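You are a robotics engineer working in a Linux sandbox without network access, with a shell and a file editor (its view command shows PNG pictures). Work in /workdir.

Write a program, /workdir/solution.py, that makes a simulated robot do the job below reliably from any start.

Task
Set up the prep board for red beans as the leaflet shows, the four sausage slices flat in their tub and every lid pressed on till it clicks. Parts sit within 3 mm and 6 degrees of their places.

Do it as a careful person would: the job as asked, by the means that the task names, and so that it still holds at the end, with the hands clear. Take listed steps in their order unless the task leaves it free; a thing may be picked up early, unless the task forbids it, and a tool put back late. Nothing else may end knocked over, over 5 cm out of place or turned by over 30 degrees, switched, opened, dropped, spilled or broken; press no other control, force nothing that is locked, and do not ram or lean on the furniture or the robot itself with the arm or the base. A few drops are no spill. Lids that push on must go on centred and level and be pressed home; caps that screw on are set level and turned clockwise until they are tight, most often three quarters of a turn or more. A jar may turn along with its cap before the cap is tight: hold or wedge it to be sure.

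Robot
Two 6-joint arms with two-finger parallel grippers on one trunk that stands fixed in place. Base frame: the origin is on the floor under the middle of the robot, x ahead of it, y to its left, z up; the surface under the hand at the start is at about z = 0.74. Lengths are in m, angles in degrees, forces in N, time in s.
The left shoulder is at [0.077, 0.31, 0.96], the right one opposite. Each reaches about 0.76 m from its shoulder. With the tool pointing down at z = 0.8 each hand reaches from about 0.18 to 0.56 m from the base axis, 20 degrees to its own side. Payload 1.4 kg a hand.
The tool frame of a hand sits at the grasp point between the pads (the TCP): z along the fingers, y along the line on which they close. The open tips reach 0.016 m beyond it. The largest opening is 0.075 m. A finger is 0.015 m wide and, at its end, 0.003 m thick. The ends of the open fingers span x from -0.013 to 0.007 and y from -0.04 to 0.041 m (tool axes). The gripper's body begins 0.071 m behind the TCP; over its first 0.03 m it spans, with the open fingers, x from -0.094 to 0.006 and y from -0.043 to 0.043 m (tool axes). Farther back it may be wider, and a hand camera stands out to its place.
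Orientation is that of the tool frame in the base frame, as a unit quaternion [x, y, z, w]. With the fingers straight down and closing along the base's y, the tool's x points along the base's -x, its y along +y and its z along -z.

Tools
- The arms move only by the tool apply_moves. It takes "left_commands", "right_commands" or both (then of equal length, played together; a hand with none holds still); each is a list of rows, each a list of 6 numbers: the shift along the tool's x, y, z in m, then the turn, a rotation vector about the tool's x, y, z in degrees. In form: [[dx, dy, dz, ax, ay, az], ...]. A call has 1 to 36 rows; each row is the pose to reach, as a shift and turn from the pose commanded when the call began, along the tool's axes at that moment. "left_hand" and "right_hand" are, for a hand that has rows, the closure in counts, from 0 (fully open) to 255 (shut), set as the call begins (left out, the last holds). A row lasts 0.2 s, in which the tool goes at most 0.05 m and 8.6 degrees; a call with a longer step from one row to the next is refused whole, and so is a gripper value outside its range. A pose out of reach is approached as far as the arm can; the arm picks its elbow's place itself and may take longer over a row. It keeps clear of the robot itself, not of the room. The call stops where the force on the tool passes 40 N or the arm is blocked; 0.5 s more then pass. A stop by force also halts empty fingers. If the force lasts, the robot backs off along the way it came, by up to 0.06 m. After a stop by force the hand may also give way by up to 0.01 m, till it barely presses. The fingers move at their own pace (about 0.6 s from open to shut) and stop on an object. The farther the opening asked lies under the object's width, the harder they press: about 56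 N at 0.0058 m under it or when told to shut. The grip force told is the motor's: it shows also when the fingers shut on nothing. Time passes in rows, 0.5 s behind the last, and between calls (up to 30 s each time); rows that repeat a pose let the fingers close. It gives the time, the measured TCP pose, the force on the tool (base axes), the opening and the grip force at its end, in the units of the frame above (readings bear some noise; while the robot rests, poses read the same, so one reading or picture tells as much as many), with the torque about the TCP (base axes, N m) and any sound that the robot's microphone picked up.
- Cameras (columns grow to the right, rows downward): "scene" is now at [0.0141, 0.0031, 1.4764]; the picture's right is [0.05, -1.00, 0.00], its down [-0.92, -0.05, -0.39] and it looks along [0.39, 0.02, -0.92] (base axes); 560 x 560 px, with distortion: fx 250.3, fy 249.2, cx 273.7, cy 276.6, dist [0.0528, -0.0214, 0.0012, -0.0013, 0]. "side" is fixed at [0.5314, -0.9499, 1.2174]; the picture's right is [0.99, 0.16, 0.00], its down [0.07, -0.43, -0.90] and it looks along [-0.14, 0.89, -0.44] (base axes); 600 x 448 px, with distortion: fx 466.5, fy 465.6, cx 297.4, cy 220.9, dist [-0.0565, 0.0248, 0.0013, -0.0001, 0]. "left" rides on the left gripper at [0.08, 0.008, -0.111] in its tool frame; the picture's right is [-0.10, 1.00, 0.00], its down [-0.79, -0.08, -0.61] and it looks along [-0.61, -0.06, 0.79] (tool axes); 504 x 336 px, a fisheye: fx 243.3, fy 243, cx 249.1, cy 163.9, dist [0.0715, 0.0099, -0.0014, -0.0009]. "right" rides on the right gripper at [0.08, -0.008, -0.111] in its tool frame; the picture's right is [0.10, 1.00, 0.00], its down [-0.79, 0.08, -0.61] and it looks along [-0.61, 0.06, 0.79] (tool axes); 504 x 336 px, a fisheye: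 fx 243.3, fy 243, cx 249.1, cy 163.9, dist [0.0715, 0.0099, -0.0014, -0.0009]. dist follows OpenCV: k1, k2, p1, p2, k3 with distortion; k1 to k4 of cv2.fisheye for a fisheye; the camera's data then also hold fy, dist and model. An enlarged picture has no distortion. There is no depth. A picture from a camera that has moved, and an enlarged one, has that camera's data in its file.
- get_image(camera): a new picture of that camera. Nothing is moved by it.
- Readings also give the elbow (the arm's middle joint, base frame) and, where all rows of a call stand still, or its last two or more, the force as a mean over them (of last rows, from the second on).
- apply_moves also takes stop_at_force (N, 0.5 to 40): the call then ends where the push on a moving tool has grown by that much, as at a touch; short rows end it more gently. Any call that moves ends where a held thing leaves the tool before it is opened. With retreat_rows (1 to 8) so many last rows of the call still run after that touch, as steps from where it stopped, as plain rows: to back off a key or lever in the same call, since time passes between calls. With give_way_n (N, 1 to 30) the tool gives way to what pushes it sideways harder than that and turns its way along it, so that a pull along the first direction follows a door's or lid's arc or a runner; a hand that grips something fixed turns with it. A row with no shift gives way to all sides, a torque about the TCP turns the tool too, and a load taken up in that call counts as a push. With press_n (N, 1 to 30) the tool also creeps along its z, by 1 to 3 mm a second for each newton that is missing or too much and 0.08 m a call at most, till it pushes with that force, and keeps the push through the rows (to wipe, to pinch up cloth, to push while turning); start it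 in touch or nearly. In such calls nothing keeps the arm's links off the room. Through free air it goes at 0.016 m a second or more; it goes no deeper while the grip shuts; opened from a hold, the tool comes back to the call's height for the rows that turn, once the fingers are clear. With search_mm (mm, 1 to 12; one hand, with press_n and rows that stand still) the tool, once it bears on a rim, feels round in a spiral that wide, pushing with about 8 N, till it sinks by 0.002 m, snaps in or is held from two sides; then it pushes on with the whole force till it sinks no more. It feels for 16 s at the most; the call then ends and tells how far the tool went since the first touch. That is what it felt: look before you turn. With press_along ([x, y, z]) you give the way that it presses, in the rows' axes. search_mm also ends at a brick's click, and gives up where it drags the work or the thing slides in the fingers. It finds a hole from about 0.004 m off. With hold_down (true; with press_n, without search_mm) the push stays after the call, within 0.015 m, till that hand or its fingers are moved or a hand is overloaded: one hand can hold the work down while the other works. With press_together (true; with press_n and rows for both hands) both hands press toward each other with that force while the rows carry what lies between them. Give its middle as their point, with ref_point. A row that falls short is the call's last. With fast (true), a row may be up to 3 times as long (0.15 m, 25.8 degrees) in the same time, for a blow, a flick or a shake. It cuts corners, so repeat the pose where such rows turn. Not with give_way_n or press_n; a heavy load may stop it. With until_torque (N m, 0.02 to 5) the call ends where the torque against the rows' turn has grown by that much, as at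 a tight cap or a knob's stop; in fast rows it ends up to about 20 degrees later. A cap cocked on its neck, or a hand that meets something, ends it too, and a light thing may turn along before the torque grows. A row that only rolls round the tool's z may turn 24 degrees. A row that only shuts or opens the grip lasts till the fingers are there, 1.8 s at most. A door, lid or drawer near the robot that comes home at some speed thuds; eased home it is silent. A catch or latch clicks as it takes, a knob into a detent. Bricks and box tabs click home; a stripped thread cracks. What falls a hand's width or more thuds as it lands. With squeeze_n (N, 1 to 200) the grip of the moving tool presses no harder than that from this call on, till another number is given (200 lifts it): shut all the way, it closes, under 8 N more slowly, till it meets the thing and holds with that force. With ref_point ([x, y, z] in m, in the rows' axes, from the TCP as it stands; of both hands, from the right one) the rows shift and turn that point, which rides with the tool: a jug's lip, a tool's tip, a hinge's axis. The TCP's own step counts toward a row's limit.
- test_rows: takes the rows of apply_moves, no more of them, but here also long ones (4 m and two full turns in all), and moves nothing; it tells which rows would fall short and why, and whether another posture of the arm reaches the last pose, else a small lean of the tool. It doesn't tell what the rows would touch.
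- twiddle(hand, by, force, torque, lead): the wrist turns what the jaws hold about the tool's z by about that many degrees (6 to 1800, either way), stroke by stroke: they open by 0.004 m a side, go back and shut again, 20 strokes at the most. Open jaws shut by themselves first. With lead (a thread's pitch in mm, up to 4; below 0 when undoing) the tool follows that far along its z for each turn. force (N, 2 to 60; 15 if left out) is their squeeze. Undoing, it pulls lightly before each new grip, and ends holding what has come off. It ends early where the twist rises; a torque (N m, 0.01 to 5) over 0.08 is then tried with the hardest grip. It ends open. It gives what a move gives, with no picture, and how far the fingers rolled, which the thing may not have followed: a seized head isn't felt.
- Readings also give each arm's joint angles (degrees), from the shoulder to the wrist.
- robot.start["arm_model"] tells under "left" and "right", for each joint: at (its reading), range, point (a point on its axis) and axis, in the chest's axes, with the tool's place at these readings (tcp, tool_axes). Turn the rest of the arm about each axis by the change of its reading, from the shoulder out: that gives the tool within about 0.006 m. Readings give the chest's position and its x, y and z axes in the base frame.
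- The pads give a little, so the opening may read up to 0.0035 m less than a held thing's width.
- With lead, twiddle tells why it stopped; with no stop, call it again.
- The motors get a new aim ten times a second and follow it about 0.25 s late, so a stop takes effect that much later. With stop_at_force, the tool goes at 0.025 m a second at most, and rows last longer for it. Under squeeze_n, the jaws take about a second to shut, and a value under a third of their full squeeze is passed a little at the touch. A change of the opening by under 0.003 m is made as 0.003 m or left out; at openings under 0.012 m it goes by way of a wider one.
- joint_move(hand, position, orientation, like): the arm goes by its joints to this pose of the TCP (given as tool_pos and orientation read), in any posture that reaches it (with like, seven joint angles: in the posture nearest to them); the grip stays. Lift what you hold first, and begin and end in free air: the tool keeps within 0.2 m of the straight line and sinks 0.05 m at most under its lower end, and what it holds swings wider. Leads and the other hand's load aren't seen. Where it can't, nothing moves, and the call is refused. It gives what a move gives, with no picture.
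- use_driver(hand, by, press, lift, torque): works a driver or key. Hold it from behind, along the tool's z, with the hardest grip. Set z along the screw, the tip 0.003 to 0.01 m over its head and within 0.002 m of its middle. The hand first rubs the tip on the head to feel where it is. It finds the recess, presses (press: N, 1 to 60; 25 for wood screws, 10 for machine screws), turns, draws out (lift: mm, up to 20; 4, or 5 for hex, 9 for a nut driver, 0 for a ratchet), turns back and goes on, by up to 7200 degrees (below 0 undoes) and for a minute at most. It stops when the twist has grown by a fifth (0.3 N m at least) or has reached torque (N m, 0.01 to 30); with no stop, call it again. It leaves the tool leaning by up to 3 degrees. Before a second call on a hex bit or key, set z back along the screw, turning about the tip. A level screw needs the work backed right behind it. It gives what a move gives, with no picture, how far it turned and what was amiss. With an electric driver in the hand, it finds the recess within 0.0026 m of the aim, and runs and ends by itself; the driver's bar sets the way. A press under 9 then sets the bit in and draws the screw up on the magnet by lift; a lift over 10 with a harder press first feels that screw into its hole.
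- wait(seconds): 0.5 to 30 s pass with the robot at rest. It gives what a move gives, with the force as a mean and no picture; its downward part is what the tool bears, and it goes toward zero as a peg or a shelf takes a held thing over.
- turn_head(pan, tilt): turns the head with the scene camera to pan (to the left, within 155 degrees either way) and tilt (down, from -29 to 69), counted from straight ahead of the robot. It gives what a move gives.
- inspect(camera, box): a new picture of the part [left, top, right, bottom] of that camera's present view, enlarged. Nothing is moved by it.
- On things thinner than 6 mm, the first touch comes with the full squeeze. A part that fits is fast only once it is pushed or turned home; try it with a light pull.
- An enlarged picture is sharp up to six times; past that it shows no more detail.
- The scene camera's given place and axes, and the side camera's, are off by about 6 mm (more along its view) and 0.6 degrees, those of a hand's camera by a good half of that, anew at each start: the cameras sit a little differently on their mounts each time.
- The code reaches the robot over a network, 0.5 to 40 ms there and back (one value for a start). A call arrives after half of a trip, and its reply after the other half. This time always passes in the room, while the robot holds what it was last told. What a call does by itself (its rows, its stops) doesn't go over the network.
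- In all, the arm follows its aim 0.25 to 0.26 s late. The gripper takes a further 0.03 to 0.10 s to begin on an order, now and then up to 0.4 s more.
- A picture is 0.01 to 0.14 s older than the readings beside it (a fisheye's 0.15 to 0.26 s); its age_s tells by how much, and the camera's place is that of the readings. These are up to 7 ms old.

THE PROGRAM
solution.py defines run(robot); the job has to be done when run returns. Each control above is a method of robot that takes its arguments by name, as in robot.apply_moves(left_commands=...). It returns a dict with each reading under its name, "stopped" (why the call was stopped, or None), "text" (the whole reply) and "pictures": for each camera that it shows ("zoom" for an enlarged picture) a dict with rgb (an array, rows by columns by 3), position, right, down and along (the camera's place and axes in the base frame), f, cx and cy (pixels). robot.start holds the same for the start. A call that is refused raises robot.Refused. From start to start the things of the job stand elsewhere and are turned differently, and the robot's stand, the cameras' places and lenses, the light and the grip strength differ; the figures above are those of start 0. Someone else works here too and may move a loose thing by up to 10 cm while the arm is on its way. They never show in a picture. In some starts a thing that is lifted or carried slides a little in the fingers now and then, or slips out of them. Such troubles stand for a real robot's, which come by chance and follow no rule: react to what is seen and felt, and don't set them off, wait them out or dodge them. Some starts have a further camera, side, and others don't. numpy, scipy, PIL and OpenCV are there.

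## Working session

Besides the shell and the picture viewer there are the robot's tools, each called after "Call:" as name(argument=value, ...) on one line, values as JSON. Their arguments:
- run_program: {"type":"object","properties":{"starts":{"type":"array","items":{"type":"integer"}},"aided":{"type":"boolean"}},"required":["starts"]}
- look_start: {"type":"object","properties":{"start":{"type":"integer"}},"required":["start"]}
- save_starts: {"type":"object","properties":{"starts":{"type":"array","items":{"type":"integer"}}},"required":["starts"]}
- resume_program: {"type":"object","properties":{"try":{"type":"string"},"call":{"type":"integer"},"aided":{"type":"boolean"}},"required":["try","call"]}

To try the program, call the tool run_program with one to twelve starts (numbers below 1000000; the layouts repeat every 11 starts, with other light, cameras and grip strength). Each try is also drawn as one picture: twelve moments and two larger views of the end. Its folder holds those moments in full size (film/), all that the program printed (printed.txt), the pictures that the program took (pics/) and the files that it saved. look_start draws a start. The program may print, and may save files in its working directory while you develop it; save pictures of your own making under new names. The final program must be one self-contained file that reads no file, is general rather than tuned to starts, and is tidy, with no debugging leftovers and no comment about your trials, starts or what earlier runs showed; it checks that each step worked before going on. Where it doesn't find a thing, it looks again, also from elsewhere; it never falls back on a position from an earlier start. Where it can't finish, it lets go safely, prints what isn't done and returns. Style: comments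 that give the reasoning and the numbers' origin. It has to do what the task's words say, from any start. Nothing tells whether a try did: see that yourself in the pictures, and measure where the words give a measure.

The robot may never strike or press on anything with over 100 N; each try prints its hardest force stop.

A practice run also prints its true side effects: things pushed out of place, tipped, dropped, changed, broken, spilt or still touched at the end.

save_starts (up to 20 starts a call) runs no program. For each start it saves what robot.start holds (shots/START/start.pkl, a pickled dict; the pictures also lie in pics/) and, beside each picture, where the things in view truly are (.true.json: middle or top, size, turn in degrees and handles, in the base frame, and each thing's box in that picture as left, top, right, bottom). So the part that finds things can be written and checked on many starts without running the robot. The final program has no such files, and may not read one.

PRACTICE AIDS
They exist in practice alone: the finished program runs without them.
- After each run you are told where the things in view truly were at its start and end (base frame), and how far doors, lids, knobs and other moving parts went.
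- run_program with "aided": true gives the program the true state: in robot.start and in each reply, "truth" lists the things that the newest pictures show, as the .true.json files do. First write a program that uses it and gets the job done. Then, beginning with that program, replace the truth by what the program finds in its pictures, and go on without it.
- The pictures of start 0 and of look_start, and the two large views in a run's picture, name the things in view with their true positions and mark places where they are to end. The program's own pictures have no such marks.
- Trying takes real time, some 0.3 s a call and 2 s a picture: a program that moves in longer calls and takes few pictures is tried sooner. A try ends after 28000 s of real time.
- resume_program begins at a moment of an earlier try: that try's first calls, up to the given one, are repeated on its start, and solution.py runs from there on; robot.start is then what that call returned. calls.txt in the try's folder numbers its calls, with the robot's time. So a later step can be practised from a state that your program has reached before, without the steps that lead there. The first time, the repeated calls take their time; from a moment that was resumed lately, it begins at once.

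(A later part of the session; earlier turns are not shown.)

```bash
cd /workdir; cat src/s5_plan.py
```

```text
# ---------------------------------------------------------------------------
# Planning
# ---------------------------------------------------------------------------

def bearing(side, point):
    """The direction and the distance of a point from the arm's upright axis."""
    offset = point - arm_base(side)
    return math.atan2(offset[1], offset[0]), math.hypot(offset[0], offset[1])


def sweep(side, start, end, step=0.035):
    """Poses on the way from start to end, swinging round the arm's axis. The hand
    turns about the vertical only, save for the change of its tilt, so what it holds stays upright."""
    ends = []
    for pose in (start, end):
        azimuth, distance = bearing(side, pose.p)
        heading = math.atan2(-pose.R[0, 1], pose.R[1, 1])
        ends.append((np.array([azimuth, distance, pose.p[2], wrap(heading - azimuth)]),
                     Pose(R=rot_z(-heading) @ pose.R)))
    (a, tilt_a), (b, tilt_b) = ends
    change = b - a
    length = math.hypot(change[0] * max(a[1], b[1]), norm(change[1:3]))
    turn = math.hypot(change[0] + change[3], norm(tilt_a.step_to(tilt_b)))
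    count = max(1, math.ceil(length / step), math.ceil(turn / (6.5 * DEG)))
    poses = []
    for share in np.arange(1, count + 1) / count:
        azimuth, distance, z, heading = a + share * change
        point = arm_base(side) * (1, 1, 0) + rot_z(azimuth) @ (distance, 0, z)
        poses.append(Pose(point, rot_z(azimuth + heading) @ tilt_a.toward(tilt_b, share).R))
    return poses


def joint_sweep(side, start, end):
    """Poses on the way from start to end with all joints turning evenly, which never leaves their ranges."""
    a, b = solve_arm(side, start), solve_arm(side, end)
    count = max(1, math.ceil(np.abs(b - a).max() / (4 * DEG)))
    return [arm_frames(side, a + (b - a) * (i + 1) / count)[-1] for i in range(count)]


def parked(side):
    """Hand raised to about the head's height, where it hides nothing of the table."""
    return Pose((0.42, 0.3 * SIDES[side], 1.31), tool_axes(0, 80 * DEG))


def finger_points():
    """Points on the edges of a finger whose inner face lies at y = 0."""
    front = [(0.007, z) for z in (0.016, 0.01, 0.003, -0.004, -0.011, -0.018, -0.025, -0.034, -0.045, -0.057, -0.07)]
    back = [(0.001, 0.016), (-0.0045, 0.016), (-0.01, 0.01), (-0.015, 0.004), (-0.023, -0.003), (-0.032, -0.01),
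            (-0.041, -0.017), (-0.05, -0.024), (-0.065, -0.029), (-0.08, -0.034), (-0.097, -0.04)]
    middle = [(-0.005, 0.0), (-0.01, -0.012), (-0.015, -0.028), (-0.03, -0.04), (-0.055, -0.05)]
    x, z = np.array(front + back + middle).T
    thickness = np.interp(-z, (-0.016, 0.0105, 0.024, 0.043), (0.0027, 0.0072, 0.013, 0.021))
    return np.r_[np.c_[x, 0 * x, z], np.c_[x, thickness, z]]


def body_balls(side):
    """Balls (x, y, z, radius) in the tool frame that cover the gripper's body, the
    wrist's motor, and the camera with its stalk. The camera's size was felt on the table."""
    mount = camera_mount(side)
    balls = [(x, y, -0.086, 0.018) for x in np.linspace(-0.082, -0.008, 4) for y in np.linspace(-0.042, 0.042, 4)]
    balls += [(-0.044, 0, -0.125, 0.045), (-0.11, 0, -0.17, 0.045)]
    balls += [(*mount.world([x, y, z]), 0.0) for x in (-0.014, 0, 0.014) for y in (-0.01, 0.01) for z in (0, -0.012, -0.024)]
    balls += [(*point, 0.006) for point in line(mount.world([0, 0.003, -0.024]), (-0.02, 0, -0.17), 6, 0.1)]
    return np.array(balls)


FINGER_POINTS = finger_points()
BODY_BALLS = {side: body_balls(side) for side in SIDES}
LINK_RADIUS = 0.045


def box_distance(points, low, high):
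    beyond = np.maximum(low - points, points - high)
    return norm(np.maximum(beyond, 0)) + np.minimum(beyond.max(-1), 0)


class Room:
    """The obstacles as they stand at one moment, without some of the parts."""

    def __init__(self, scene, without=()):
        self.scene = scene
        self.parts = [part for part in scene.parts if part not in without and part is not scene.plate]
        self.middles = np.array([part.middle for part in self.parts]).reshape(-1, 3)
        self.axes = np.array([part.pose.R[:, 2] for part in self.parts]).reshape(-1, 3)
        self.sizes = np.array([(part.radius, part.height / 2) for part in self.parts]).reshape(-1, 2)

    def to_parts(self, points):
        offsets = points[:, None] - self.middles
        along = np.einsum('npk,pk->np', offsets, self.axes)
        out = np.sqrt(np.maximum(np.einsum('npk,npk->np', offsets, offsets) - along ** 2, 0)) - self.sizes[:, 0]
        up = np.abs(along) - self.sizes[:, 1]
        return np.where((out > 0) & (up > 0), np.hypot(out, up), np.maximum(out, up))

    def to_things(self, points):
        """Each point's distance from the nearest obstacle, the table and the plate aside."""
        scene = self.scene
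        gaps = [self.to_parts(points).min(1, initial=1.0),
                box_distance(scene.board.pose.local(points), np.r_[-Board.HALF, -0.1], np.r_[Board.HALF, 0]),
                # The wall and the leaflet are known from the head only, so they get a wider berth.
                scene.wall - 0.012 - points[:, 1],
                # The platform that the arms stand on.
                box_distance(points, np.array([-1, -0.46, 0]), np.array([0.175, 0.46, 0.895]))]
        if scene.leaflet:
            gaps.append(box_distance(scene.leaflet.sheet.local(points), np.array([0, -Leaflet.HALF_WIDTH, -0.05]),
                                     np.array([0.1, Leaflet.HALF_WIDTH, Leaflet.LENGTH])) - 0.005)
        return np.min(gaps, 0)

    def above_ground(self, points):
        """Each point's height over the table, or over the plate, which is a shallow dish."""
        height, plate = points[:, 2] - TABLE_Z, self.scene.plate
        if plate.pose is None:
            return height
        out = norm((points - plate.pose.p)[:, :2]) - plate.radius
        return height - np.interp(out, (-0.022, -0.002, 0.003, 0.006), (PLATE_FLOOR, plate.height, plate.height, 0))

    def clearance(self, side, tool, q, opening, load=None):
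        """The least room round the arm at this pose, the fingers' over the ground aside."""
        half = FINGER_POINTS + (0, opening / 2, 0)
        fingers = tool.world(np.r_[half, half * (1, -1, 1)] if load is None else np.r_[half, half * (1, -1, 1), load])
        frames = arm_frames(side, q)
        links = np.r_[line(frames[2].p, frames[3].p, 5, 0), [frames[4].p]]
        balls = np.r_[tool.world(BODY_BALLS[side][:, :3]), links]
        radii = np.r_[BODY_BALLS[side][:, 3], [LINK_RADIUS] * len(links)]
        gaps = self.to_things(np.r_[fingers, balls])
        if self.above_ground(fingers).min() < 0:
            return -1.0
        # Only the fingers are seen beside what they might touch, so all else needs 2 mm more.
        return min(gaps[:len(fingers)].min(), (gaps[len(fingers):] - radii).min() - 0.002,
                   (self.above_ground(balls) - radii).min() + 0.001)


# How far under a part's top the fingertips take it. A slice's lower half stays
# free to go into its tub, which is too narrow for the fingers.
GRASP_DEPTH = {'tub': 0.02, 'jar': 0.02, 'lid': 0.01, 'slice': 0.0075}
TILTS = np.array([0, 10, -12, 18, 24, 29, 34, 38, 42, 46, 49, 52, 55, 58, 61, 64, 67]) * DEG
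HEADINGS = np.arange(-120, 121, 10) * DEG
# Whatever travels keeps over this height, which clears a lidded tub on the board by 2 cm.
CRUISE_Z = TABLE_Z + 0.092


class Hold:
    """A way to hold an upright part: the hand's tilt, and how far the tips pass the part's axis."""

    def __init__(self, part, tilt, bite, depth=None):
        self.part, self.tilt, self.bite = part, tilt, bite
        self.depth = GRASP_DEPTH[part.kind] if depth is None else depth
        # Falling short of the axis is a last resort, for things at the very end of the reach.
        self.cost = (tilt / (45 * DEG)) ** 2 + 150 * max(0.0, 0.003 * math.sin(tilt) - bite)

    def tool(self, foot, heading):
        """The tool's pose when the middle of the part's underside is at foot."""
        axes = tool_axes(heading, self.tilt)
        # The lowest point of the fingertips: their middle when upright, else a corner.
        tip = (0.0014 + 0.0056 * np.clip(self.tilt / (20 * DEG), -1, 1), 0, TIP)
        at = foot + rot_z(heading) @ (self.bite, 0, self.part.height - self.depth)
        return Pose(at - axes @ tip, axes)


def holds(part):
    found = []
    for tilt in TILTS:
        bites = [0.003 * math.sin(tilt)] + ([-0.002, -0.005] if tilt > 40 * DEG else [])
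        found += [Hold(part, tilt, bite) for bite in bites]
    return found


def approach_opening(part):
    return min(FULL_OPENING, 2 * part.radius + 0.018)


def stance_cost(hand, tool, room, opening):
    """What speaks against working at this tool pose, coming from above; infinite if it can't be done."""
    q = hand.calibration.reaching(tool)
    if q is None or hand.calibration.reaching(tool.shifted(UP * 0.09)) is None:
        return math.inf
    gap = room.clearance(hand.side, tool, q, opening)
    if gap < 0.002:
        return math.inf
    # The fine corrections need some range left in each joint, above all in the elbow.
    spare = np.minimum(q - JOINT_LOW, JOINT_HIGH - q) / (np.array([8, 8, 25, 8, 12, 12]) * DEG)
    return 0.004 / gap + 0.8 * (np.maximum(1 - spare, 0) ** 2).sum() + 0.08 * (q[4] ** 2 + q[5] ** 2)


def best_stance(hand, hold, foot, room, opening):
    """The cost and the heading of the best stance with this hold of a part at foot."""
    azimuth, distance = bearing(hand.side, foot)
    # No heading reaches farther than this.
    if distance > 0.56 + 0.22 * abs(math.sin(hold.tilt)):
        return math.inf, 0.0
    return min((stance_cost(hand, hold.tool(foot, azimuth + turn), room, opening), azimuth + turn)
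               for turn in HEADINGS)


def release_opening(part):
    return 2 * part.radius + 0.009


class Stance:
    """A hand with a hold and a heading for a part at some place, and what that costs."""

    def __init__(self, hand, hold, foot, room, opening):
        self.hand, self.hold, self.foot = hand, hold, foot
        cost, self.heading = best_stance(hand, hold, foot, room, opening)
        self.cost = cost + hold.cost

    def tool(self, foot):
        return self.hold.tool(foot, self.heading)


def by_cost(stances):
    return sorted((stance for stance in stances if stance.cost < math.inf), key=lambda stance: stance.cost)


def stances(hands, part, foot, room, opening):
    return by_cost(Stance(hand, hold, foot, room, opening) for hand in hands for hold in holds(part))


def free_spots(room, part):
    """Places on the table with a finger's room all round the part."""
    spots = table_grid(0.02, TABLE_Z, (0.26, 0.62), (-0.5, 0.5)).reshape(-1, 3)
    gap = room.to_things(spots + 0.007 * UP)
    if room.scene.plate.pose is not None:
        gap = np.minimum(gap, norm(spots - room.scene.plate.pose.p) - room.scene.plate.radius)
    return spots[gap > part.radius + 0.022]


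def plan_stopover(picks, onward, room, part):
    """Where to set the part down so that one of the onward stances can take it from there.

    Returns the cost of the whole way and the stances for picking and setting down."""
    def strain(options, spots):
        # How far a hand reaches with ease grows with its tilt.
        return np.min([np.abs(norm((spots - arm_base(s.hand.side))[:, :2]) - 0.42 - 0.22 * math.sin(s.hold.tilt))
                       + 0.03 * (s.cost - options[0].cost) for s in options], 0)

    best = (math.inf, None, None)
    spots = free_spots(room, part)
    order = np.argsort(np.maximum(strain(picks, spots), strain(onward, spots)))
    tried = []
    for spot in spots[order]:
        if len(tried) >= (12 if best[1] else 60):
            break
        if any(norm(spot - other) < 0.03 for other in tried):
            continue
        tried.append(spot)
        rest = min(s.cost + Stance(s.hand, s.hold, spot, room, approach_opening(part)).cost for s in onward)
        for pick in picks if rest < best[0] else ():
            put = Stance(pick.hand, pick.hold, spot, room, approach_opening(part))
            if pick.cost + put.cost + rest < best[0]:
                best = (pick.cost + put.cost + rest, pick, put)
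    return best


def shortlist(options):
    """For each hand its best stance and two with ever more tilt, which reach farther."""
    chosen = []
    for option in options:
        same = [other.hold.tilt for other in chosen if other.hand is option.hand]
        if len(same) < 3 and all(option.hold.tilt > tilt + 9 * DEG for tilt in same):
            chosen.append(option)
    return chosen


def plan_move(hands, scene, part, goal, host=None):
    """The next move of a part toward goal, which may be on or in the part host.

    Returns the stances for picking it and for setting it down, at the goal or at
    a stopover, or None if there is no way."""
    room = Room(scene, [part])
    picks = stances(hands, part, part.pose.p, room, approach_opening(part))
    puts = stances(hands, part, goal, Room(scene, [part, host]), release_opening(part))
    if not picks or not puts:
        return None
    # A steep hand sees and presses better, so the last stance counts double.
    for put in puts:
        put.cost *= 2
    ways = [(pick.cost + put.cost, pick, put) for pick in picks for put in puts
            if pick.hand is put.hand and (pick.hold.tilt, pick.hold.bite) == (put.hold.tilt, put.hold.bite)]
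    # Every further grasp is a risk of its own.
    detour = 1.0
    if not ways or min(way[0] for way in ways) > picks[0].cost + puts[0].cost + 2 * detour:
        cost, pick, put = plan_stopover(shortlist(picks), shortlist(puts), room, part)
        ways.append((cost + detour, pick, put))
    cost, pick, put = min(ways, key=lambda way: way[0])
    if cost < math.inf:
        return pick, put
    return plan_fetch(picks, room, part) if picks[0].hold.tilt > 20 * DEG else None


def plan_fetch(picks, room, part):
    """A move that brings the part to where a steep hand can take it."""
    steep = copy.copy(picks[0])
    steep.hold = Hold(part, 10 * DEG, 0.0)
    _, pick, put = plan_stopover(shortlist(picks), [steep], room, part)
    return pick and (pick, put)


def cruising(side, tool, load):
    """The pose, raised till the hand and its load pass over everything on the table."""
    balls = BODY_BALLS[side]
    points = np.r_[FINGER_POINTS + (0, 0.04, 0), FINGER_POINTS * (1, -1, 1) - (0, 0.04, 0), load]
    lowest = min(tool.world(points)[:, 2].min(), (tool.world(balls[:, :3])[:, 2] - balls[:, 3]).min())
    return tool.shifted(UP * max(0.0, CRUISE_Z - lowest))


def plan_route(hand, goal, room):
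    """Poses from where the hand is to above goal: up, then across, if need be drawn in on the way."""
    side, load = hand.side, hand.load
    start, end = cruising(side, hand.pose, load), cruising(side, goal, load)
    direct = sweep(side, start, end)
    middle = direct[len(direct) // 2]
    azimuth, distance = bearing(side, middle.p)
    heading = math.atan2(-middle.R[0, 1], middle.R[1, 1])
    vias = [[]] + [[Pose(middle.p + rot_z(azimuth) @ (radius - distance, 0, rise), rot_z(turn) @ middle.R)]
                   for rise in (0, 0.05) for radius in (distance - 0.04, distance - 0.1, 0.42, 0.5)
                   for turn in (0, wrap(azimuth - heading))]
    # An empty hand may tilt as it likes.
    for via, way in itertools.product(vias, (sweep,) if hand.held else (sweep, joint_sweep)):
        stops = [start] + via + [end]
        poses = [cruising(side, pose, load) for a, b in zip(stops, stops[1:]) for pose in way(side, a, b)]
        joints = [hand.calibration.reaching(pose, 1.0) for pose in poses]
        if all(q is not None for q in joints):
            gaps = [room.clearance(side, pose, q, FULL_OPENING, load) for pose, q in zip(poses, joints)]
            if min(gaps) >= min(0.008, gaps[0], gaps[-1]):
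                return [start] + poses
    return None
```

```bash
cd /workdir; cat src/s6_hand.py dev/hooks.py
```

```text
# ---------------------------------------------------------------------------
# Driving an arm
# ---------------------------------------------------------------------------

# Steps per row of 0.2 s; apply_moves allows 0.05 m and 8.6 degrees.
BRISK, GENTLE, CREEP = 0.035, 0.01, 0.003
ROW_TURN = 7 * DEG
MOST_ROWS = 36


class Trouble(Exception):
    """A step has not gone as planned."""


class Hand:
    """One arm with its gripper and camera. All poses given to it are true ones."""

    def __init__(self, robot, side):
        self.robot, self.side = robot, side
        self.calibration = Calibration(side)
        self.mount, self.mount_doubt = camera_mount(side), spread(0.003, 0.35 * DEG)
        self.held, self.in_hand = None, None
        self.clicks = 0
        self.read(robot.start)
        self.command = self.reading

    def read(self, reply):
        side = self.side
        self.reply = reply
        self.reading = Pose(reply[f'{side}_tool_pos'], Rotation.from_quat(reply[f'{side}_orientation']).as_matrix())
        self.opening = reply[f'{side}_width']
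        self.force = np.array(reply.get(f'{side}_mean force', reply[f'{side}_contact_force']))
        self.clicks += 'click' in str(reply.get('heard', ''))

    @property
    def pose(self):
        return self.calibration.true_pose(self.reading)

    @property
    def load(self):
        """Points on what the hand holds, in the tool frame."""
        if not self.held:
            return np.zeros((0, 3))
        return Part(self.held.kind, self.held.colour, self.in_hand).hull()

    @property
    def business_end(self):
        """The held part's foot, or else the fingertips, in the tool frame."""
        return self.in_hand.p if self.held else np.array([0, 0, TIP])

    def command_for(self, pose):
        return arm_frames(self.side, self.calibration.joints_for(pose)[0])[-1]

    def send(self, commands, opening=None, pace=BRISK, rest=2, **options):
        """Goes through commanded poses in straight lines, at most pace a row, and stays
        for rest rows. Returns why the robot stopped on the way, or None."""
        poses = [self.command]
        for end in commands:
            start = poses[-1]
            step = start.step_to(end)
            count = math.ceil(max(norm(step[:3]) / pace, norm(step[3:]) / ROW_TURN, 1e-9))
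            poses += [start.toward(end, (i + 1) / count) for i in range(count)]
        poses = poses[1:] + poses[-1:] * rest
        if opening is not None:
            options[f'{self.side}_hand'] = int(round(255 * (1 - opening / FULL_OPENING)))
        for first in range(0, len(poses), MOST_ROWS):
            batch = poses[first:first + MOST_ROWS]
            steps = [self.command.inverse() @ pose for pose in batch]
            rows = [[*step.p, *np.degrees(rotvec(step.R))] for step in steps]
            self.read(self.robot.apply_moves(**{f'{self.side}_commands': rows}, **options))
            if self.reply['stopped']:
                # The robot's command is then on the rows' line, as far along as the tool got.
                way = [a.toward(b, share) for a, b in zip([self.command] + batch, batch) for share in np.linspace(0, 1, 21)]
                self.command = min(way, key=lambda pose: norm(pose.step_to(self.reading) * (1, 1, 1, 0.1, 0.1, 0.1)))
                return self.reply['stopped']
            self.command = batch[-1]
        return None

    def follow(self, poses, pace=BRISK, **options):
        return self.send([self.command_for(pose) for pose in poses], pace=pace, **options)

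    def settle(self, pose, tolerance, pace=GENTLE, **options):
        """Goes to a pose close by, through free air. Returns why it was stopped, or None.

        Friction and weight hold the arm a little off its command. Rows count from that
        command, so shifting it on record leads all later ones on. A part of the miss
        will do; with all of it, the sticking joints would hunt."""
        for _ in range(4):
            stopped = self.follow([pose], pace, **options)
            if stopped:
                return stopped
            miss = pose.world(self.business_end) - self.pose.world(self.business_end)
            self.command = self.command.shifted(-0.6 * np.clip(miss, -0.005, 0.005))
            if norm(miss * (1, 1, 0.5)) < tolerance:
                break
        return None

    def press(self, touch, most):
        """Pushes straight down ever harder from the pose touch, till a click is heard or the force is most.

        The joints yield, the wrist's above all, so that a deeper aim alone would also push
        sideways. Each joint is aimed off by just what it will yield to the wanted force."""
        q = self.calibration.joints_for(touch)[0]
        frames = arm_frames(self.side, q)
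        tip = frames[-1].world(self.business_end)
        levers = np.array([np.cross(frame.R[:, axis], tip - frame.p) for frame, axis in zip(frames, JOINT_AXES)])
        free, clicks = self.force, self.clicks
        aimed, felt, way = np.zeros(3), np.zeros(3), [arm_frames(self.side, q)[-1]]
        for _ in range(14):
            aimed += np.r_[np.clip(-0.5 * felt[:2], -2, 2), min(5.0, most + 1 - felt[2])]
            way.append(arm_frames(self.side, q - levers @ aimed / JOINT_STIFFNESS)[-1])
            stopped = self.send(way[-1:], pace=0.005, rest=3)
            felt = self.force - free
            slid = norm(self.pose.world(self.business_end) - touch.world(self.business_end)) > 0.018
            if stopped or slid or self.clicks > clicks or max(felt[2], self.force[2] - 3) > most:
                break
        self.send(way[::-1])

    def carrying(self, axes, foot):
        """The tool pose, with about these axes, at which the held part stands upright at foot."""
        level = swing(axes @ self.in_hand.R[:, 2], UP) @ axes
        return Pose(foot - level @ self.in_hand.p, level)

    def grip(self, opening, rows=4, **options):
        return self.send([], opening, rest=rows, **options)

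    def picture(self, point=None, half=140):
        """The whole picture, or an enlarged one of half pixels round a point."""
        if point is None:
            reply = self.robot.get_image(camera=self.side)
            picture = reply['pictures'][self.side]
        else:
            lens = View(self.robot.start['pictures'][self.side], self.pose @ self.mount)
            middle = np.clip(lens.project(point), half, lens.size - half)
            box = [int(v) for v in np.r_[middle - half, middle + half]]
            picture = self.robot.inspect(camera=self.side, box=box)['pictures']['zoom']
        return View(picture)

    def see_fingers(self, view):
        """Refines the camera's place on the hand from the open fingers in a view."""
        view.pose = self.mount
        reach = 0.004 + 20 * math.sqrt(self.mount_doubt[0, 0])
        fit = Fit(view, {Fingers(self.opening): FIXED}, [], self.mount_doubt, reach)
        if fit.overall > 0.6:
            self.mount, self.mount_doubt = view.pose, fit.doubt[view] + spread(0.0002, 0)
        return fit.overall > 0.6

    def place_view(self, view, scene, point, boldness):
        """Fits the view's camera and the things in it to each other, and learns from that.

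        Returns the fit, or None if the things aren't there as expected, or would put
        the camera over boldness standard deviations from where it should be."""
        view.pose, doubt = self.calibration.expect(self.reading, self.mount)
        tool = view.pose @ self.mount.inverse()
        hide_gripper(view, tool, self.opening, 0.012 + 4 * math.sqrt(self.mount_doubt[0, 0]))
        if self.held:
            self.held.pose = tool @ self.in_hand
            view.hide(self.held.hull(0.002), 0)
        others = [thing for thing in scene.things if thing is not self.held]
        things = [thing for thing in others if thing.kind != 'leaflet']
        before = [thing.pose for thing in things]
        blur = math.sqrt(np.trace(doubt[3:, 3:]) + (np.trace(doubt[:3, :3]) + 0.003 ** 2) / norm(point - view.pose.p) ** 2)
        fit = Fit(view, {thing: thing.doubt for thing in things}, others, doubt, min(2 * blur, 12 * DEG))
        shift = self.calibration.expected.step_to(view.pose)
        plausible = shift @ np.linalg.solve(doubt, shift) < boldness ** 2
        good = fit.overall > 0.45 and fit.points_on_edge >= 25 and plausible
        for thing, pose in zip(things, before):
            if not good or fit.support[thing] < 0.4 or fit.seen[thing] < 0.25:
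                thing.pose = pose
        if not good:
            return None
        self.calibration.learn(self.reading, self.mount, view.pose, fit.doubt[view])
        return fit

    def see_held(self, view, scene, fresh):
        """Finds how the held part sits in the fingers; returns how much of its outline agrees.

        Unless the grasp is fresh, that is known closely, or else the part has slid."""
        part, tool = self.held, view.pose @ self.mount.inverse()
        view.usable[:] = 1
        hide_gripper(view, tool, self.opening, 0.012)
        axes = np.kron(np.eye(2), tool.R)

        def attempt(slide, turn, reach):
            # The flat pads keep it centred and square; it can slide, and turn about their line.
            part.pose = tool @ self.in_hand
            doubt = spread((slide, min(slide, 0.001), slide), (0.4 * DEG, turn, 0.4 * DEG))
            fit = Fit(view, {part: axes @ doubt @ axes.T}, scene.things, FIXED, reach)
            return fit.support[part], tool.inverse() @ part.pose

        support, in_hand = attempt(0.0012, 0.8 * DEG, 1.2 * DEG) if fresh else attempt(0.0003, 0.4 * DEG, 0)
        if support < 0.7:
            slid = max(attempt(0.004, 5 * DEG, 2 * DEG), attempt(0.008, 12 * DEG, 5 * DEG), key=lambda pair: pair[0])
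            if slid[0] > max(0.55, support + 0.15):
                support, in_hand = slid
        if support > 0.35:
            self.in_hand = in_hand
        part.pose = tool @ self.in_hand
        return support
import pickle,time as _time
np.set_printoptions(precision=4,suppress=True,linewidth=200)
MM=np.array([1e3,1e3,1e3,1/DEG,1/DEG,1/DEG])
LOG=open('log.txt','w'); REC=[]; N=[0]; VIEWS=[]
def log(*a): print(f'[{N[0]}]',*a,file=LOG,flush=True)
def r1(v,k=1): return np.round(np.asarray(v,float),k).tolist()
class Spy:
    def __init__(s,robot): s._r=robot; s.start=robot.start; s.Refused=robot.Refused
    def __getattr__(s,n):
        f=getattr(s._r,n)
        def g(**k):
            r=f(**k); N[0]+=1
            if 'truth' in r and r['truth']: TRUTH[:]=r['truth']
            return r
        return g
TRUTH=[]
def save(view,things,others,name,scale=1.5):
    im=cv2.resize(view.rgb,None,fx=scale,fy=scale,interpolation=cv2.INTER_CUBIC)[...,::-1].copy()
    tr=Trace(view,things,others); f,c,v=tr.measure(2.0)
    for u,ff,cc,vv in zip(tr.pixels,f,c,v):
        if vv: cv2.circle(im,tuple((((u+.5)*scale-.5)*8).astype(int)),8,(255,255,0) if cc>.2 and abs(ff)<1.2 else (255,0,255),-1,shift=3)
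    cv2.putText(im,name,(5,20),0,.7,(0,0,255),2); cv2.imwrite(name+'.jpg',im)
def wrapm(cls,name,after=None,before=None):
    f=getattr(cls,name)
    def g(self,*a,**k):
        if before: before(self,*a,**k)
        r=f(self,*a,**k)
        if after: after(self,r,*a,**k)
        return r
    setattr(cls,name,g)
def _send(h,r,commands,opening=None,**k):
    rp=h.reply; extra=[l for l in rp['text'].split('\n') if l.split(':')[0].strip() not in rp and 'truth' not in l[:12] and not l.startswith(('head','stopped'))]
    log(f"  {h.side[0]} send n={len(commands)} t={rp['time']} {k or ''} op={opening} z={h.pose.p[2]:.4f} err={r1((commands[-1] if commands else h.command).step_to(h.reading)*MM)} F={r1(h.force)} w={h.opening} g={rp[h.side+'_grip_force']}",r or '',*[e[:200] for e in extra],*[f'{k}={rp[k]}' for k in rp if 'sound' in k or 'heard' in k])
    if commands: REC.append((N[0],h.side,commands[-1].p,commands[-1].R,h.reading.p,h.reading.R,h.force,rp[h.side+'_ft_torque'],rp[h.side+'_joint angles'],r))
wrapm(Hand,'send',_send)
def _pv(h,f,view,scene,point,bold):
    log('  view',None if f is None else (round(float(f.overall),2),f.points_on_edge),'corr',r1(h.calibration.expected.step_to(view.pose)*MM),'' if f is None else {str(t):round(float(f.support[t]),2) for t in f.things if f.seen[t]>.4 and (f.support[t]<.5 or norm(t.pose.p-point)<.045)})
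    for t in scene.parts:
        if t is not h.held and norm(t.middle-point)<.02: log('   target',t,true_err(t,scene))
    if not h.held: save(view,[t for t in scene.things if t.kind!='leaflet'],scene.things,f'v{N[0]:04d}')
wrapm(Hand,'place_view',_pv)
def _sh0(h,view,scene,fresh): h._ih=h.in_hand
def _sh(h,r,view,scene,fresh):
    log('  held',h.held,round(float(r),2),'change',r1(h._ih.step_to(h.in_hand)*MM),'lean',round(h.held.pose.lean/DEG,1),'foot',h.held.pose.p,true_err(h.held,scene))
    save(view,[t for t in scene.things if t.kind!='leaflet'],scene.things,f'v{N[0]:04d}')
wrapm(Hand,'see_held',_sh,_sh0)
wrapm(Hand,'see_fingers',lambda h,r,v:log('  fingers',r,r1(camera_mount(h.side).step_to(h.mount)*MM)))
def desc(st): return f"{st.hand.side} tilt {round(st.hold.tilt/DEG)} bite {st.hold.bite*1e3:.0f} rel {round(wrap(st.heading-bearing(st.hand.side,st.foot)[0])/DEG)} at {st.foot} r={bearing(st.hand.side,st.foot)[1]:.3f} cost {st.cost:.1f}"
for _n in ('take','set_down','seat','fill_in','put_on','press_home'):
    if hasattr(Job,_n): wrapm(Job,_n,None,lambda j,st,*a,_n=_n,**k:log(_n.upper(),*a,desc(st) if isinstance(st,Stance) else st))
for _n in ('survey','first_survey'):
    wrapm(Job,_n,lambda j,r,*a,_n=_n,**k:log(_n.upper(),len(j.scene.parts),'missing',[str(p) for p in j.scene.all_parts if p.pose is None]))
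def dump(j):
    pickle.dump(REC,open('rec.pkl','wb'))

NAMES={('tub','yellow'):'celery tub',('tub','green'):'pepper tub',('tub','white'):'onion tub',('tub','red'):'sausage tub',('jar','orange'):'cajun seasoning jar',('jar','black'):'black pepper jar',('jar','yellow'):'bouillon jar',('jar','brown'):'thyme jar',('slice','meat'):'thick sausage slice'}
TB=[None]
def true_of(part,scene):
    b=[t for t in TRUTH if t['name']=='prep board']
    if b: TB[0]=Pose(np.array(b[0]['centre'])+[0,0,.011],rot_z(b[0]['yaw']*DEG))
    if TB[0] is None: return None
    M=scene.board.pose@TB[0].inverse()
    c=[(M.world(t['centre']),t) for t in TRUTH if t['name']==NAMES.get((part.kind,part.colour),'tub lid' if part.kind=='lid' else '')]
    return min(c,key=lambda a:norm(a[0]-part.middle)) if c else None
def true_err(part,scene):
    c=true_of(part,scene)
    return '' if c is None else f"| est-true {r1((part.middle-c[0])*1e3)} tilt {c[1].get('tilt')}"
def _keep(h,view,scene,point,bold):
    st=dict(n=N[0],png=cv2.imencode('.png',view.rgb)[1],lens={k:getattr(view,k) for k in('focal','centre','model','dist')},side=h.side,point=point,reading=(h.reading.p,h.reading.R),mount=(h.mount.p,h.mount.R),mount_doubt=h.mount_doubt,opening=h.opening,
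      cal=(h.calibration.state.copy(),h.calibration.doubt.copy(),h.calibration.last_view.p,h.calibration.last_view.R),held=scene.all_parts.index(h.held) if h.held else None,in_hand=(h.in_hand.p,h.in_hand.R) if h.held else None,
      parts=[None if p.pose is None else (p.pose.p,p.pose.R,p.doubt) for p in scene.all_parts],board=(scene.board.pose.p,scene.board.pose.R,scene.board.doubt),leaflet=scene.leaflet and (scene.leaflet.pose.p,scene.leaflet.pose.R),wall=scene.wall,truth=list(TRUTH))
    with open('views.pkl','ab') as f: pickle.dump(st,f)
wrapm(Hand,'place_view',None,_keep)

def _lg(j,r,hand,opening): pass
def run(robot):
    j=Job(Spy(robot))
    try: j.work()
    finally: dump(j)
```

```bash
cd /workdir; cat src/s7_job.py dev/lib.py; ls runs | tail -30; cat dev/x2.py
```

```text
# ---------------------------------------------------------------------------
# The job
# ---------------------------------------------------------------------------

# Soft food dents from 7 N on; the plastic parts weigh under 1 N.
SQUEEZE = {'tub': 15, 'jar': 15, 'lid': 15, 'slice': 4}
# Push fits take up to about 25 N; the robot stops by itself at 40 N.
LID_FORCE = 32
MOST_FAILURES = 5


class Job:

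    def __init__(self, robot):
        self.robot = robot
        self.scene = Scene()
        self.hands = [Hand(robot, side) for side in SIDES]
        self.out = None  # the hand that is over the table
        self.hold = None  # how it holds what it holds
        self.placed, self.clicked = [], []
        self.failures = dict.fromkeys(self.scene.all_parts, 0)

    # --- Getting about -----------------------------------------------------

    def move(self, hand, stopped):
        if stopped:
            raise Trouble(f'the {hand.side} hand was stopped: {stopped}')

    def travel(self, hand, goal, opening=None):
        """Brings a hand above goal, the other one out of its way first."""
        if self.out not in (None, hand):
            self.park()
        self.out = hand
        route = plan_route(hand, goal, Room(self.scene, [hand.held]))
        if not route:
            raise Trouble(f'the {hand.side} hand has no free way to {goal.p.round(3)}')
        here = hand.pose
        if route[0].p[2] > here.p[2] + 0.002:
            # Slowly out of the narrow first, and the fingers move only once they are clear.
            rise = [here.shifted(UP * min(h, route[0].p[2] - here.p[2])) for h in (0.004, 0.01, 0.02, 0.04, 1)]
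            self.move(hand, hand.follow(rise, rest=0))
        # A picture is up to 0.26 s old, so the soft wrist has to be at rest well before it.
        self.move(hand, hand.follow(route[1:], rest=5, opening=opening))

    def park(self):
        if self.out:
            self.travel(self.out, parked(self.out.side))
            self.out = None

    # --- Looking -----------------------------------------------------------

    def head_view(self):
        robot = self.robot
        whole = View(robot.get_image(camera='scene')['pictures']['scene'])
        pictures = []
        for y in (0.41, 0, -0.41):
            corners = whole.project(np.array([(x, y + dy, z) for x, z in ((0.22, TABLE_Z), (0.83, 0.8))
                                              for dy in (-0.27, 0.27)]))
            box = [int(v) for v in np.r_[corners.min(0), corners.max(0)]]
            pictures.append(robot.inspect(camera='scene', box=box)['pictures']['zoom'])
        return whole, stitch(pictures)

    def first_survey(self):
        scene = self.scene
        for hand in self.hands:
            hand.send(joint_sweep(hand.side, hand.reading, parked(hand.side)), FULL_OPENING)
        self.robot.turn_head(pan=0, tilt=58)
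        self.robot.wait(seconds=0.5)
        whole, view = self.head_view()
        table = table_tone(view)
        scene.board, scene.leaflet, scene.wall = find_board(view, table), find_leaflet(view, table), find_wall(whole)
        scene.search(view)

    def survey(self):
        self.park()
        scene = self.scene
        _, view = self.head_view()
        for part in scene.parts:
            if part in self.placed:
                continue
            before = part.pose
            fit = Fit(view, {part: on_table(0.006)}, scene.things, reach=0.8 * DEG)
            part.pose = before if fit.support[part] > 0.4 and norm(part.pose.p - before.p) < 0.01 else None
        scene.search(view)

    def calibrate(self, hand):
        mirror = SIDES[hand.side]
        for azimuth, distance, z, turn, tilt in ((-35, 0.40, 0.93, 0, 15), (-30, 0.42, 0.90, 40, 10), (-15, 0.48, 0.90, -25, 35)):
            point = arm_base(hand.side) * (1, 1, 0) + rot_z(azimuth * mirror * DEG) @ (distance, 0, z)
            self.travel(hand, Pose(point, tool_axes((azimuth + turn) * mirror * DEG, tilt * DEG)))
            hand.see_fingers(hand.picture(hand.pose.p, 100))
            hand.place_view(hand.picture(), self.scene, np.r_[point[:2], TABLE_Z], 8)

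    def look(self, hand, target, half=140, fresh=False):
        """Takes a picture round the target, which has to be there, and learns from it."""
        point = target.middle if target.kind != 'board' else self.scene.goal(hand.held)
        for boldness in (5, 10):
            view = hand.picture(point, half) if half else hand.picture()
            fit = hand.place_view(view, self.scene, point, boldness)
            if hand.held and hand.see_held(view, self.scene, fresh) < 0.2:
                raise Trouble(f'the {hand.held} is not seen in the fingers')
            if fit and fit.support[target] > 0.3:
                return fit
            hand.send([])
        raise Trouble(f'the {target} is not where it was')

    # --- Handling ----------------------------------------------------------

    def hover(self, stance, part, height):
        """Brings the empty hand to this height over its pose at the part, which pictures refine."""
        hand = stance.hand
        for half in (0, 140, 140, 140):
            self.look(hand, part, half)
            pose = stance.tool(part.pose.p).shifted(UP * height)
            if half and norm(pose.p - hand.pose.p) < 0.005:
                break
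            self.move(hand, hand.settle(pose, 0.003, rest=3))
        return stance.tool(part.pose.p)

    def take(self, stance, part):
        hand, opening, depth = stance.hand, approach_opening(part), stance.hold.depth
        self.travel(hand, stance.tool(part.pose.p), opening)
        grasp = self.hover(stance, part, depth + 0.012)
        self.move(hand, hand.settle(grasp.shifted(UP * (depth + 0.004)), 0.0015))
        hand.settle(grasp, 0.001, 0.005, stop_at_force=8)
        if hand.pose.p[2] > grasp.p[2] + 0.004:
            raise Trouble(f'the fingers did not get down round the {part}')
        hand.grip(0, 7, squeeze_n=SQUEEZE[part.kind])
        if abs(hand.opening - 2 * part.radius) > 0.005:
            hand.grip(opening)
            raise Trouble(f'the fingers did not close on the {part}')
        hand.held, hand.in_hand, self.hold = part, hand.pose.inverse() @ part.pose, stance.hold
        hand.in_hand.p[1] = 0

    def line_up(self, stance, target, aim, height):
        """Brings the held part level to this height over aim(), which pictures of the target refine.

        Returns the tool's pose with the part at the aim."""
        hand, part = stance.hand, stance.hand.held
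        axes = stance.tool(aim()).R
        self.travel(hand, hand.carrying(axes, aim()))
        self.look(hand, target, 0, fresh=True)
        for _ in range(3):
            self.move(hand, hand.settle(hand.carrying(axes, aim() + UP * (height + 0.006)), 0.003, rest=3))
            self.look(hand, target)
            if norm((part.pose.p - aim())[:2]) < 0.004 and part.pose.lean < 2.5 * DEG:
                break
        self.move(hand, hand.settle(hand.carrying(axes, aim() + UP * height), 0.0008, CREEP))
        return hand.carrying(axes, aim())

    def lower(self, hand, pose, force):
        """Lowers the held part till it stands; returns how far above pose that is."""
        hand.follow([pose.shifted(-0.0015 * UP)], CREEP, stop_at_force=force)
        return hand.pose.world(hand.business_end)[2] - pose.world(hand.business_end)[2]

    def let_go(self, hand, opening):
        part = hand.held
        hand.grip(opening)
        part.pose = Pose((hand.pose @ hand.in_hand).p)
        hand.held = None

    def set_down(self, stance):
        hand, part = stance.hand, stance.hand.held
        axes = stance.tool(stance.foot).R
        self.travel(hand, hand.carrying(axes, stance.foot))
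        view = hand.picture()
        hand.place_view(view, self.scene, stance.foot, 5)
        hand.see_held(view, self.scene, True)
        down = hand.carrying(axes, stance.foot)
        self.move(hand, hand.settle(down.shifted(UP * 0.012), 0.002))
        self.lower(hand, down, 5)
        self.let_go(hand, approach_opening(part))
        part.pose.p[2], part.doubt = TABLE_Z, on_table(0.003)

    def seat(self, stance):
        hand, part, board = stance.hand, stance.hand.held, self.scene.board
        for _ in range(3):
            down = self.line_up(stance, board, lambda: board.seat(part), Board.DEPTH + 0.004)
            if self.lower(hand, down, 8) < Board.DEPTH / 2:
                self.let_go(hand, release_opening(part))
                part.pose, part.doubt = Pose(board.seat(part)), spread((0.0008, 0.0008, 0.0003), (DEG, DEG, 0))
                return
        raise Trouble(f'the {part} does not go into its recess')

    def fill_in(self, stance):
        hand, part = stance.hand, stance.hand.held
        tub = self.scene.host(part)
        down = self.line_up(stance, tub, lambda: tub.top, 0.005)
        # Opened inside the tub's mouth, the fingertips would take hold of it.
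        tips = down.world([(x, y, TIP) for x in (-0.0045, 0.007) for y in (-0.02, 0.02)])[:, 2].min()
        self.move(hand, hand.settle(down.shifted(UP * (tub.top[2] + 0.0045 - tips)), 0.0008, CREEP))
        self.let_go(hand, release_opening(part))
        if hand.opening < release_opening(part) - 0.002:
            hand.grip(hand.opening - 0.006)
        part.pose, part.doubt = Pose(tub.pose.p + UP * 0.003), FIXED

    def put_on(self, stance):
        hand, lid = stance.hand, stance.hand.held
        tub, clicks = self.scene.host(lid), hand.clicks
        down = self.line_up(stance, tub, lambda: self.scene.goal(lid), LID_RESTING + 0.004)
        self.lower(hand, down, 6)
        self.let_go(hand, release_opening(lid))
        lid.pose, lid.doubt = Pose(self.scene.goal(lid)), spread(0.001, (DEG, DEG, 0))
        if hand.clicks > clicks:
            self.clicked.append(lid)

    def press_home(self, lid):
        scene = self.scene
        room = Room(scene, [lid, scene.host(lid)] + scene.slices)
        options = by_cost(Stance(hand, Hold(lid, tilt, 0.0, 0.0), lid.pose.p, room, 0.0)
                          for hand in self.hands for tilt in TILTS if tilt > 0)
        if not options:
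            raise Trouble(f'no hand gets at the {lid} to press it')
        stance = min(options, key=lambda option: option.cost + 0.3 * (option.hand is not self.out))
        hand = stance.hand
        self.travel(hand, stance.tool(lid.pose.p), FULL_OPENING)
        self.look(hand, lid)
        touch, clicks = stance.tool(lid.pose.p), hand.clicks
        self.move(hand, hand.settle(touch.shifted(UP * 0.007), 0.0015, opening=0, squeeze_n=15))
        hand.press(touch.shifted(UP * 0.002), LID_FORCE)
        if hand.clicks == clicks:
            raise Trouble(f'the {lid} has not clicked')
        self.clicked.append(lid)
        lid.pose = Pose(scene.host(lid).top - LID_HOME * UP)

    # --- The order of things -----------------------------------------------

    def is_done(self, part):
        return part in (self.clicked if part.kind == 'lid' else self.placed)

    def next_move(self, parts):
        """The first of the parts for which there is a move, and that move."""
        scene = self.scene
        for part in parts:
            if part.pose is not None:
                move = plan_move(self.hands, scene, part, scene.goal(part), scene.host(part))
                if move:
                    return part, move
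        return parts[0], None

    def stage(self, parts):
        scene = self.scene
        finish = {'tub': self.seat, 'jar': self.seat, 'slice': self.fill_in, 'lid': self.put_on}
        while True:
            todo = [part for part in parts if not self.is_done(part) and self.failures[part] < MOST_FAILURES
                    and scene.host(part) in self.placed + [None]]
            if not todo:
                return
            # The hand reaches over the nearer places, so the farthest is filled first.
            todo.sort(key=lambda part: -min(bearing(side, scene.goal(part))[1] for side in SIDES))
            part = next((part for part in todo if part in self.placed), None)
            try:
                if part:
                    self.press_home(part)
                    continue
                part, move = self.next_move(todo)
                if not move:
                    raise Trouble(f'there is no way to bring the {part} to its place')
                pick, put = move
                self.take(pick, part)
                if norm(put.foot - scene.goal(part)) < 0.01:
                    finish[part.kind](put)
                    self.placed.append(part)
                else:
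                    self.set_down(put)
            except Trouble as trouble:
                print(f'Trouble: {trouble}.')
                self.failures[part] += 1
                self.free_hand()
                self.survey()

    def free_hand(self):
        """Sets down on a free place whatever the hand still holds."""
        hand = self.out
        if not hand or not hand.held:
            return
        part = hand.held
        hand.send([])
        if hand.opening < 2 * part.radius - 0.008:
            hand.held, part.pose = None, None
            return
        room = Room(self.scene, [part])
        spots = free_spots(room, part)
        for spot in spots[np.argsort(norm(spots - hand.pose.p))]:
            stance = Stance(hand, self.hold, spot, room, approach_opening(part))
            if stance.cost < self.hold.cost + 1:
                return self.set_down(stance)

    def work(self):
        scene = self.scene
        self.first_survey()
        for hand in self.hands[::-1]:
            self.calibrate(hand)
        for parts in (scene.tubs, scene.slices, scene.lids, scene.jars):
            self.stage(parts)
        self.park()
        for part in scene.all_parts[1:]:
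            if not self.is_done(part):
                print(f'Not done: the {part}.')
import glob,pickle,json,sys,time
for _f in sorted(glob.glob('/workdir/src/s*.py')): exec(compile(open(_f).read(),_f,'exec'))
np.set_printoptions(precision=4,suppress=True,linewidth=200)
NAMES={'celery tub':('tub','yellow'),'pepper tub':('tub','green'),'onion tub':('tub','white'),'sausage tub':('tub','red'),'cajun seasoning jar':('jar','orange'),'black pepper jar':('jar','black'),'bouillon jar':('jar','yellow'),'thyme jar':('jar','brown'),'thick sausage slice':('slice','meat')}
def truth_things(s):
    T={}
    for f in glob.glob(f'/workdir/shots/{s}/pics/*.true.json'):
        for t in json.load(open(f))['things']: T[(t['name'],tuple(t['centre']))]=t
    out=[]
    for t in T.values():
        c=np.array(t['centre'])
        if t['name']=='prep board': out.insert(0,Board(Pose(c+[0,0,.011],rot_z(t['yaw']*DEG))))
        elif t['name'] in NAMES: out.append(Part(*NAMES[t['name']],Pose(c-[0,0,t['size'][2]/2])))
    return out
def draw(view,things,others=None,scale=2,reach=2.0):
    im=cv2.resize((view.rgb*(0.6+0.4*view.usable[...,None])).astype(np.uint8),None,fx=scale,fy=scale,interpolation=cv2.INTER_CUBIC)[...,::-1].copy()
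    tr=Trace(view,things,others or things); f,c,v=tr.measure(reach)
    for u,ff,cc,vv in zip(tr.pixels,f,c,v):
        if vv: cv2.circle(im,tuple((((u+.5)*scale-.5)*8).astype(int)),8,(255,255,0) if cc>.2 and abs(ff)<1.2 else (255,0,255),-1,shift=3)
    return im
def grid(ims,cols,name):
    h=max(i.shape[0] for i in ims); w=max(i.shape[1] for i in ims); o=np.zeros((h*((len(ims)-1)//cols+1),w*cols,3),np.uint8)
    for k,i in enumerate(ims): o[k//cols*h:k//cols*h+i.shape[0],k%cols*w:k%cols*w+i.shape[1]]=i
    cv2.imwrite(f'/workdir/pics/{name}.png',o)
002_start0
003_start0
004_start3
005_start0
006_start0
006_start1
006_start10
006_start2
006_start3
006_start4
006_start5
006_start6
006_start7
006_start8
006_start9
007_start2
008_start2
009_start7
010_start7
011_start7
012_start7
013_start7
014_start7
015_start3
015_start7
def touch(h,pose,depth=.008,force=3):
    f0=h.force.copy()
    for k in range(int(depth/.001)):
        h.follow([pose.shifted(-UP*.001*k)],rest=1)
        if (h.force-f0)[2]>force: break
    return pose.shifted(-UP*.001*k)
def eye(h,sc,part,name):
    az,r=bearing(h.side,part.pose.p); R=tool_axes(az,(10 if r<.5 else 30)*DEG)
    go(h,Pose(part.top+UP*.06,R),rest=2); p0=part.pose.p.copy()
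    v=h.picture(part.middle,150); T=table_tone
    part.doubt=on_table(.003); f=h.place_view(v,sc,part.middle)
    if f is None or f.support[part]<.5:
        c=[Part(part.kind,part.colour,Pose(p0+rot_z(az)[:,0]*d)) for d in np.arange(-.04,.011,.005)]
        best=max(c,key=lambda q:Fit(v,{q:on_table(.005)},[]).support[q]); part.pose=best.pose
    save(v,[part],sc.things,name); print(name,'moved',np.round((part.pose.p-p0)@rot_z(az)*1e3,1))
    return az
def run(robot):
    H,sc=setup(robot,['right']); h=H['right']
    lid=sc.lids[2]; sl=min(sc.slices,key=lambda s:norm(s.pose.p-(.516,-.517,.74))); 
    for name,part in (('lid',sc.lids[0]),('slice',sl)):
        for roll,tilt,force in ((90,60,2.5),(90,60,6),(0,48,2.5)):
            az=eye(h,sc,part,f'{name}{roll}_{force}a'); out=rot_z(az)[:,0]
            R=tool_axes(az,tilt*DEG)@rot_z(-roll*DEG)
            tip=np.array([.007 if roll==0 else 0,0,.016]); at=part.top-out*part.radius*.2
            P=Pose(at-R@tip,R)
            a,b=h.pose,P.shifted(UP*.05)
            h.follow([a.toward(b,s) for s in np.linspace(.2,1,5)],opening=0); h.follow([P.shifted(UP*.008)],pace=GENTLE,rest=2)
            P=touch(h,P.shifted(UP*.007),.014,force); rep(h,'touch'); print('   tip above top',round((h.pose.world(tip)[2]-part.top[2])*1e3,1))
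            h.follow([P.shifted(-out*.012)],pace=CREEP); rep(h,'pulled')
            h.follow([P.shifted(-out*.012+UP*.05)],pace=GENTLE); h.grip(.075)
            az,r=bearing(h.side,part.pose.p); a,b=h.pose,Pose(part.top+UP*.06,tool_axes(az,30*DEG)); h.follow([a.toward(b,s) for s in np.linspace(.2,1,5)])
        eye(h,sc,part,f'{name}end')
```

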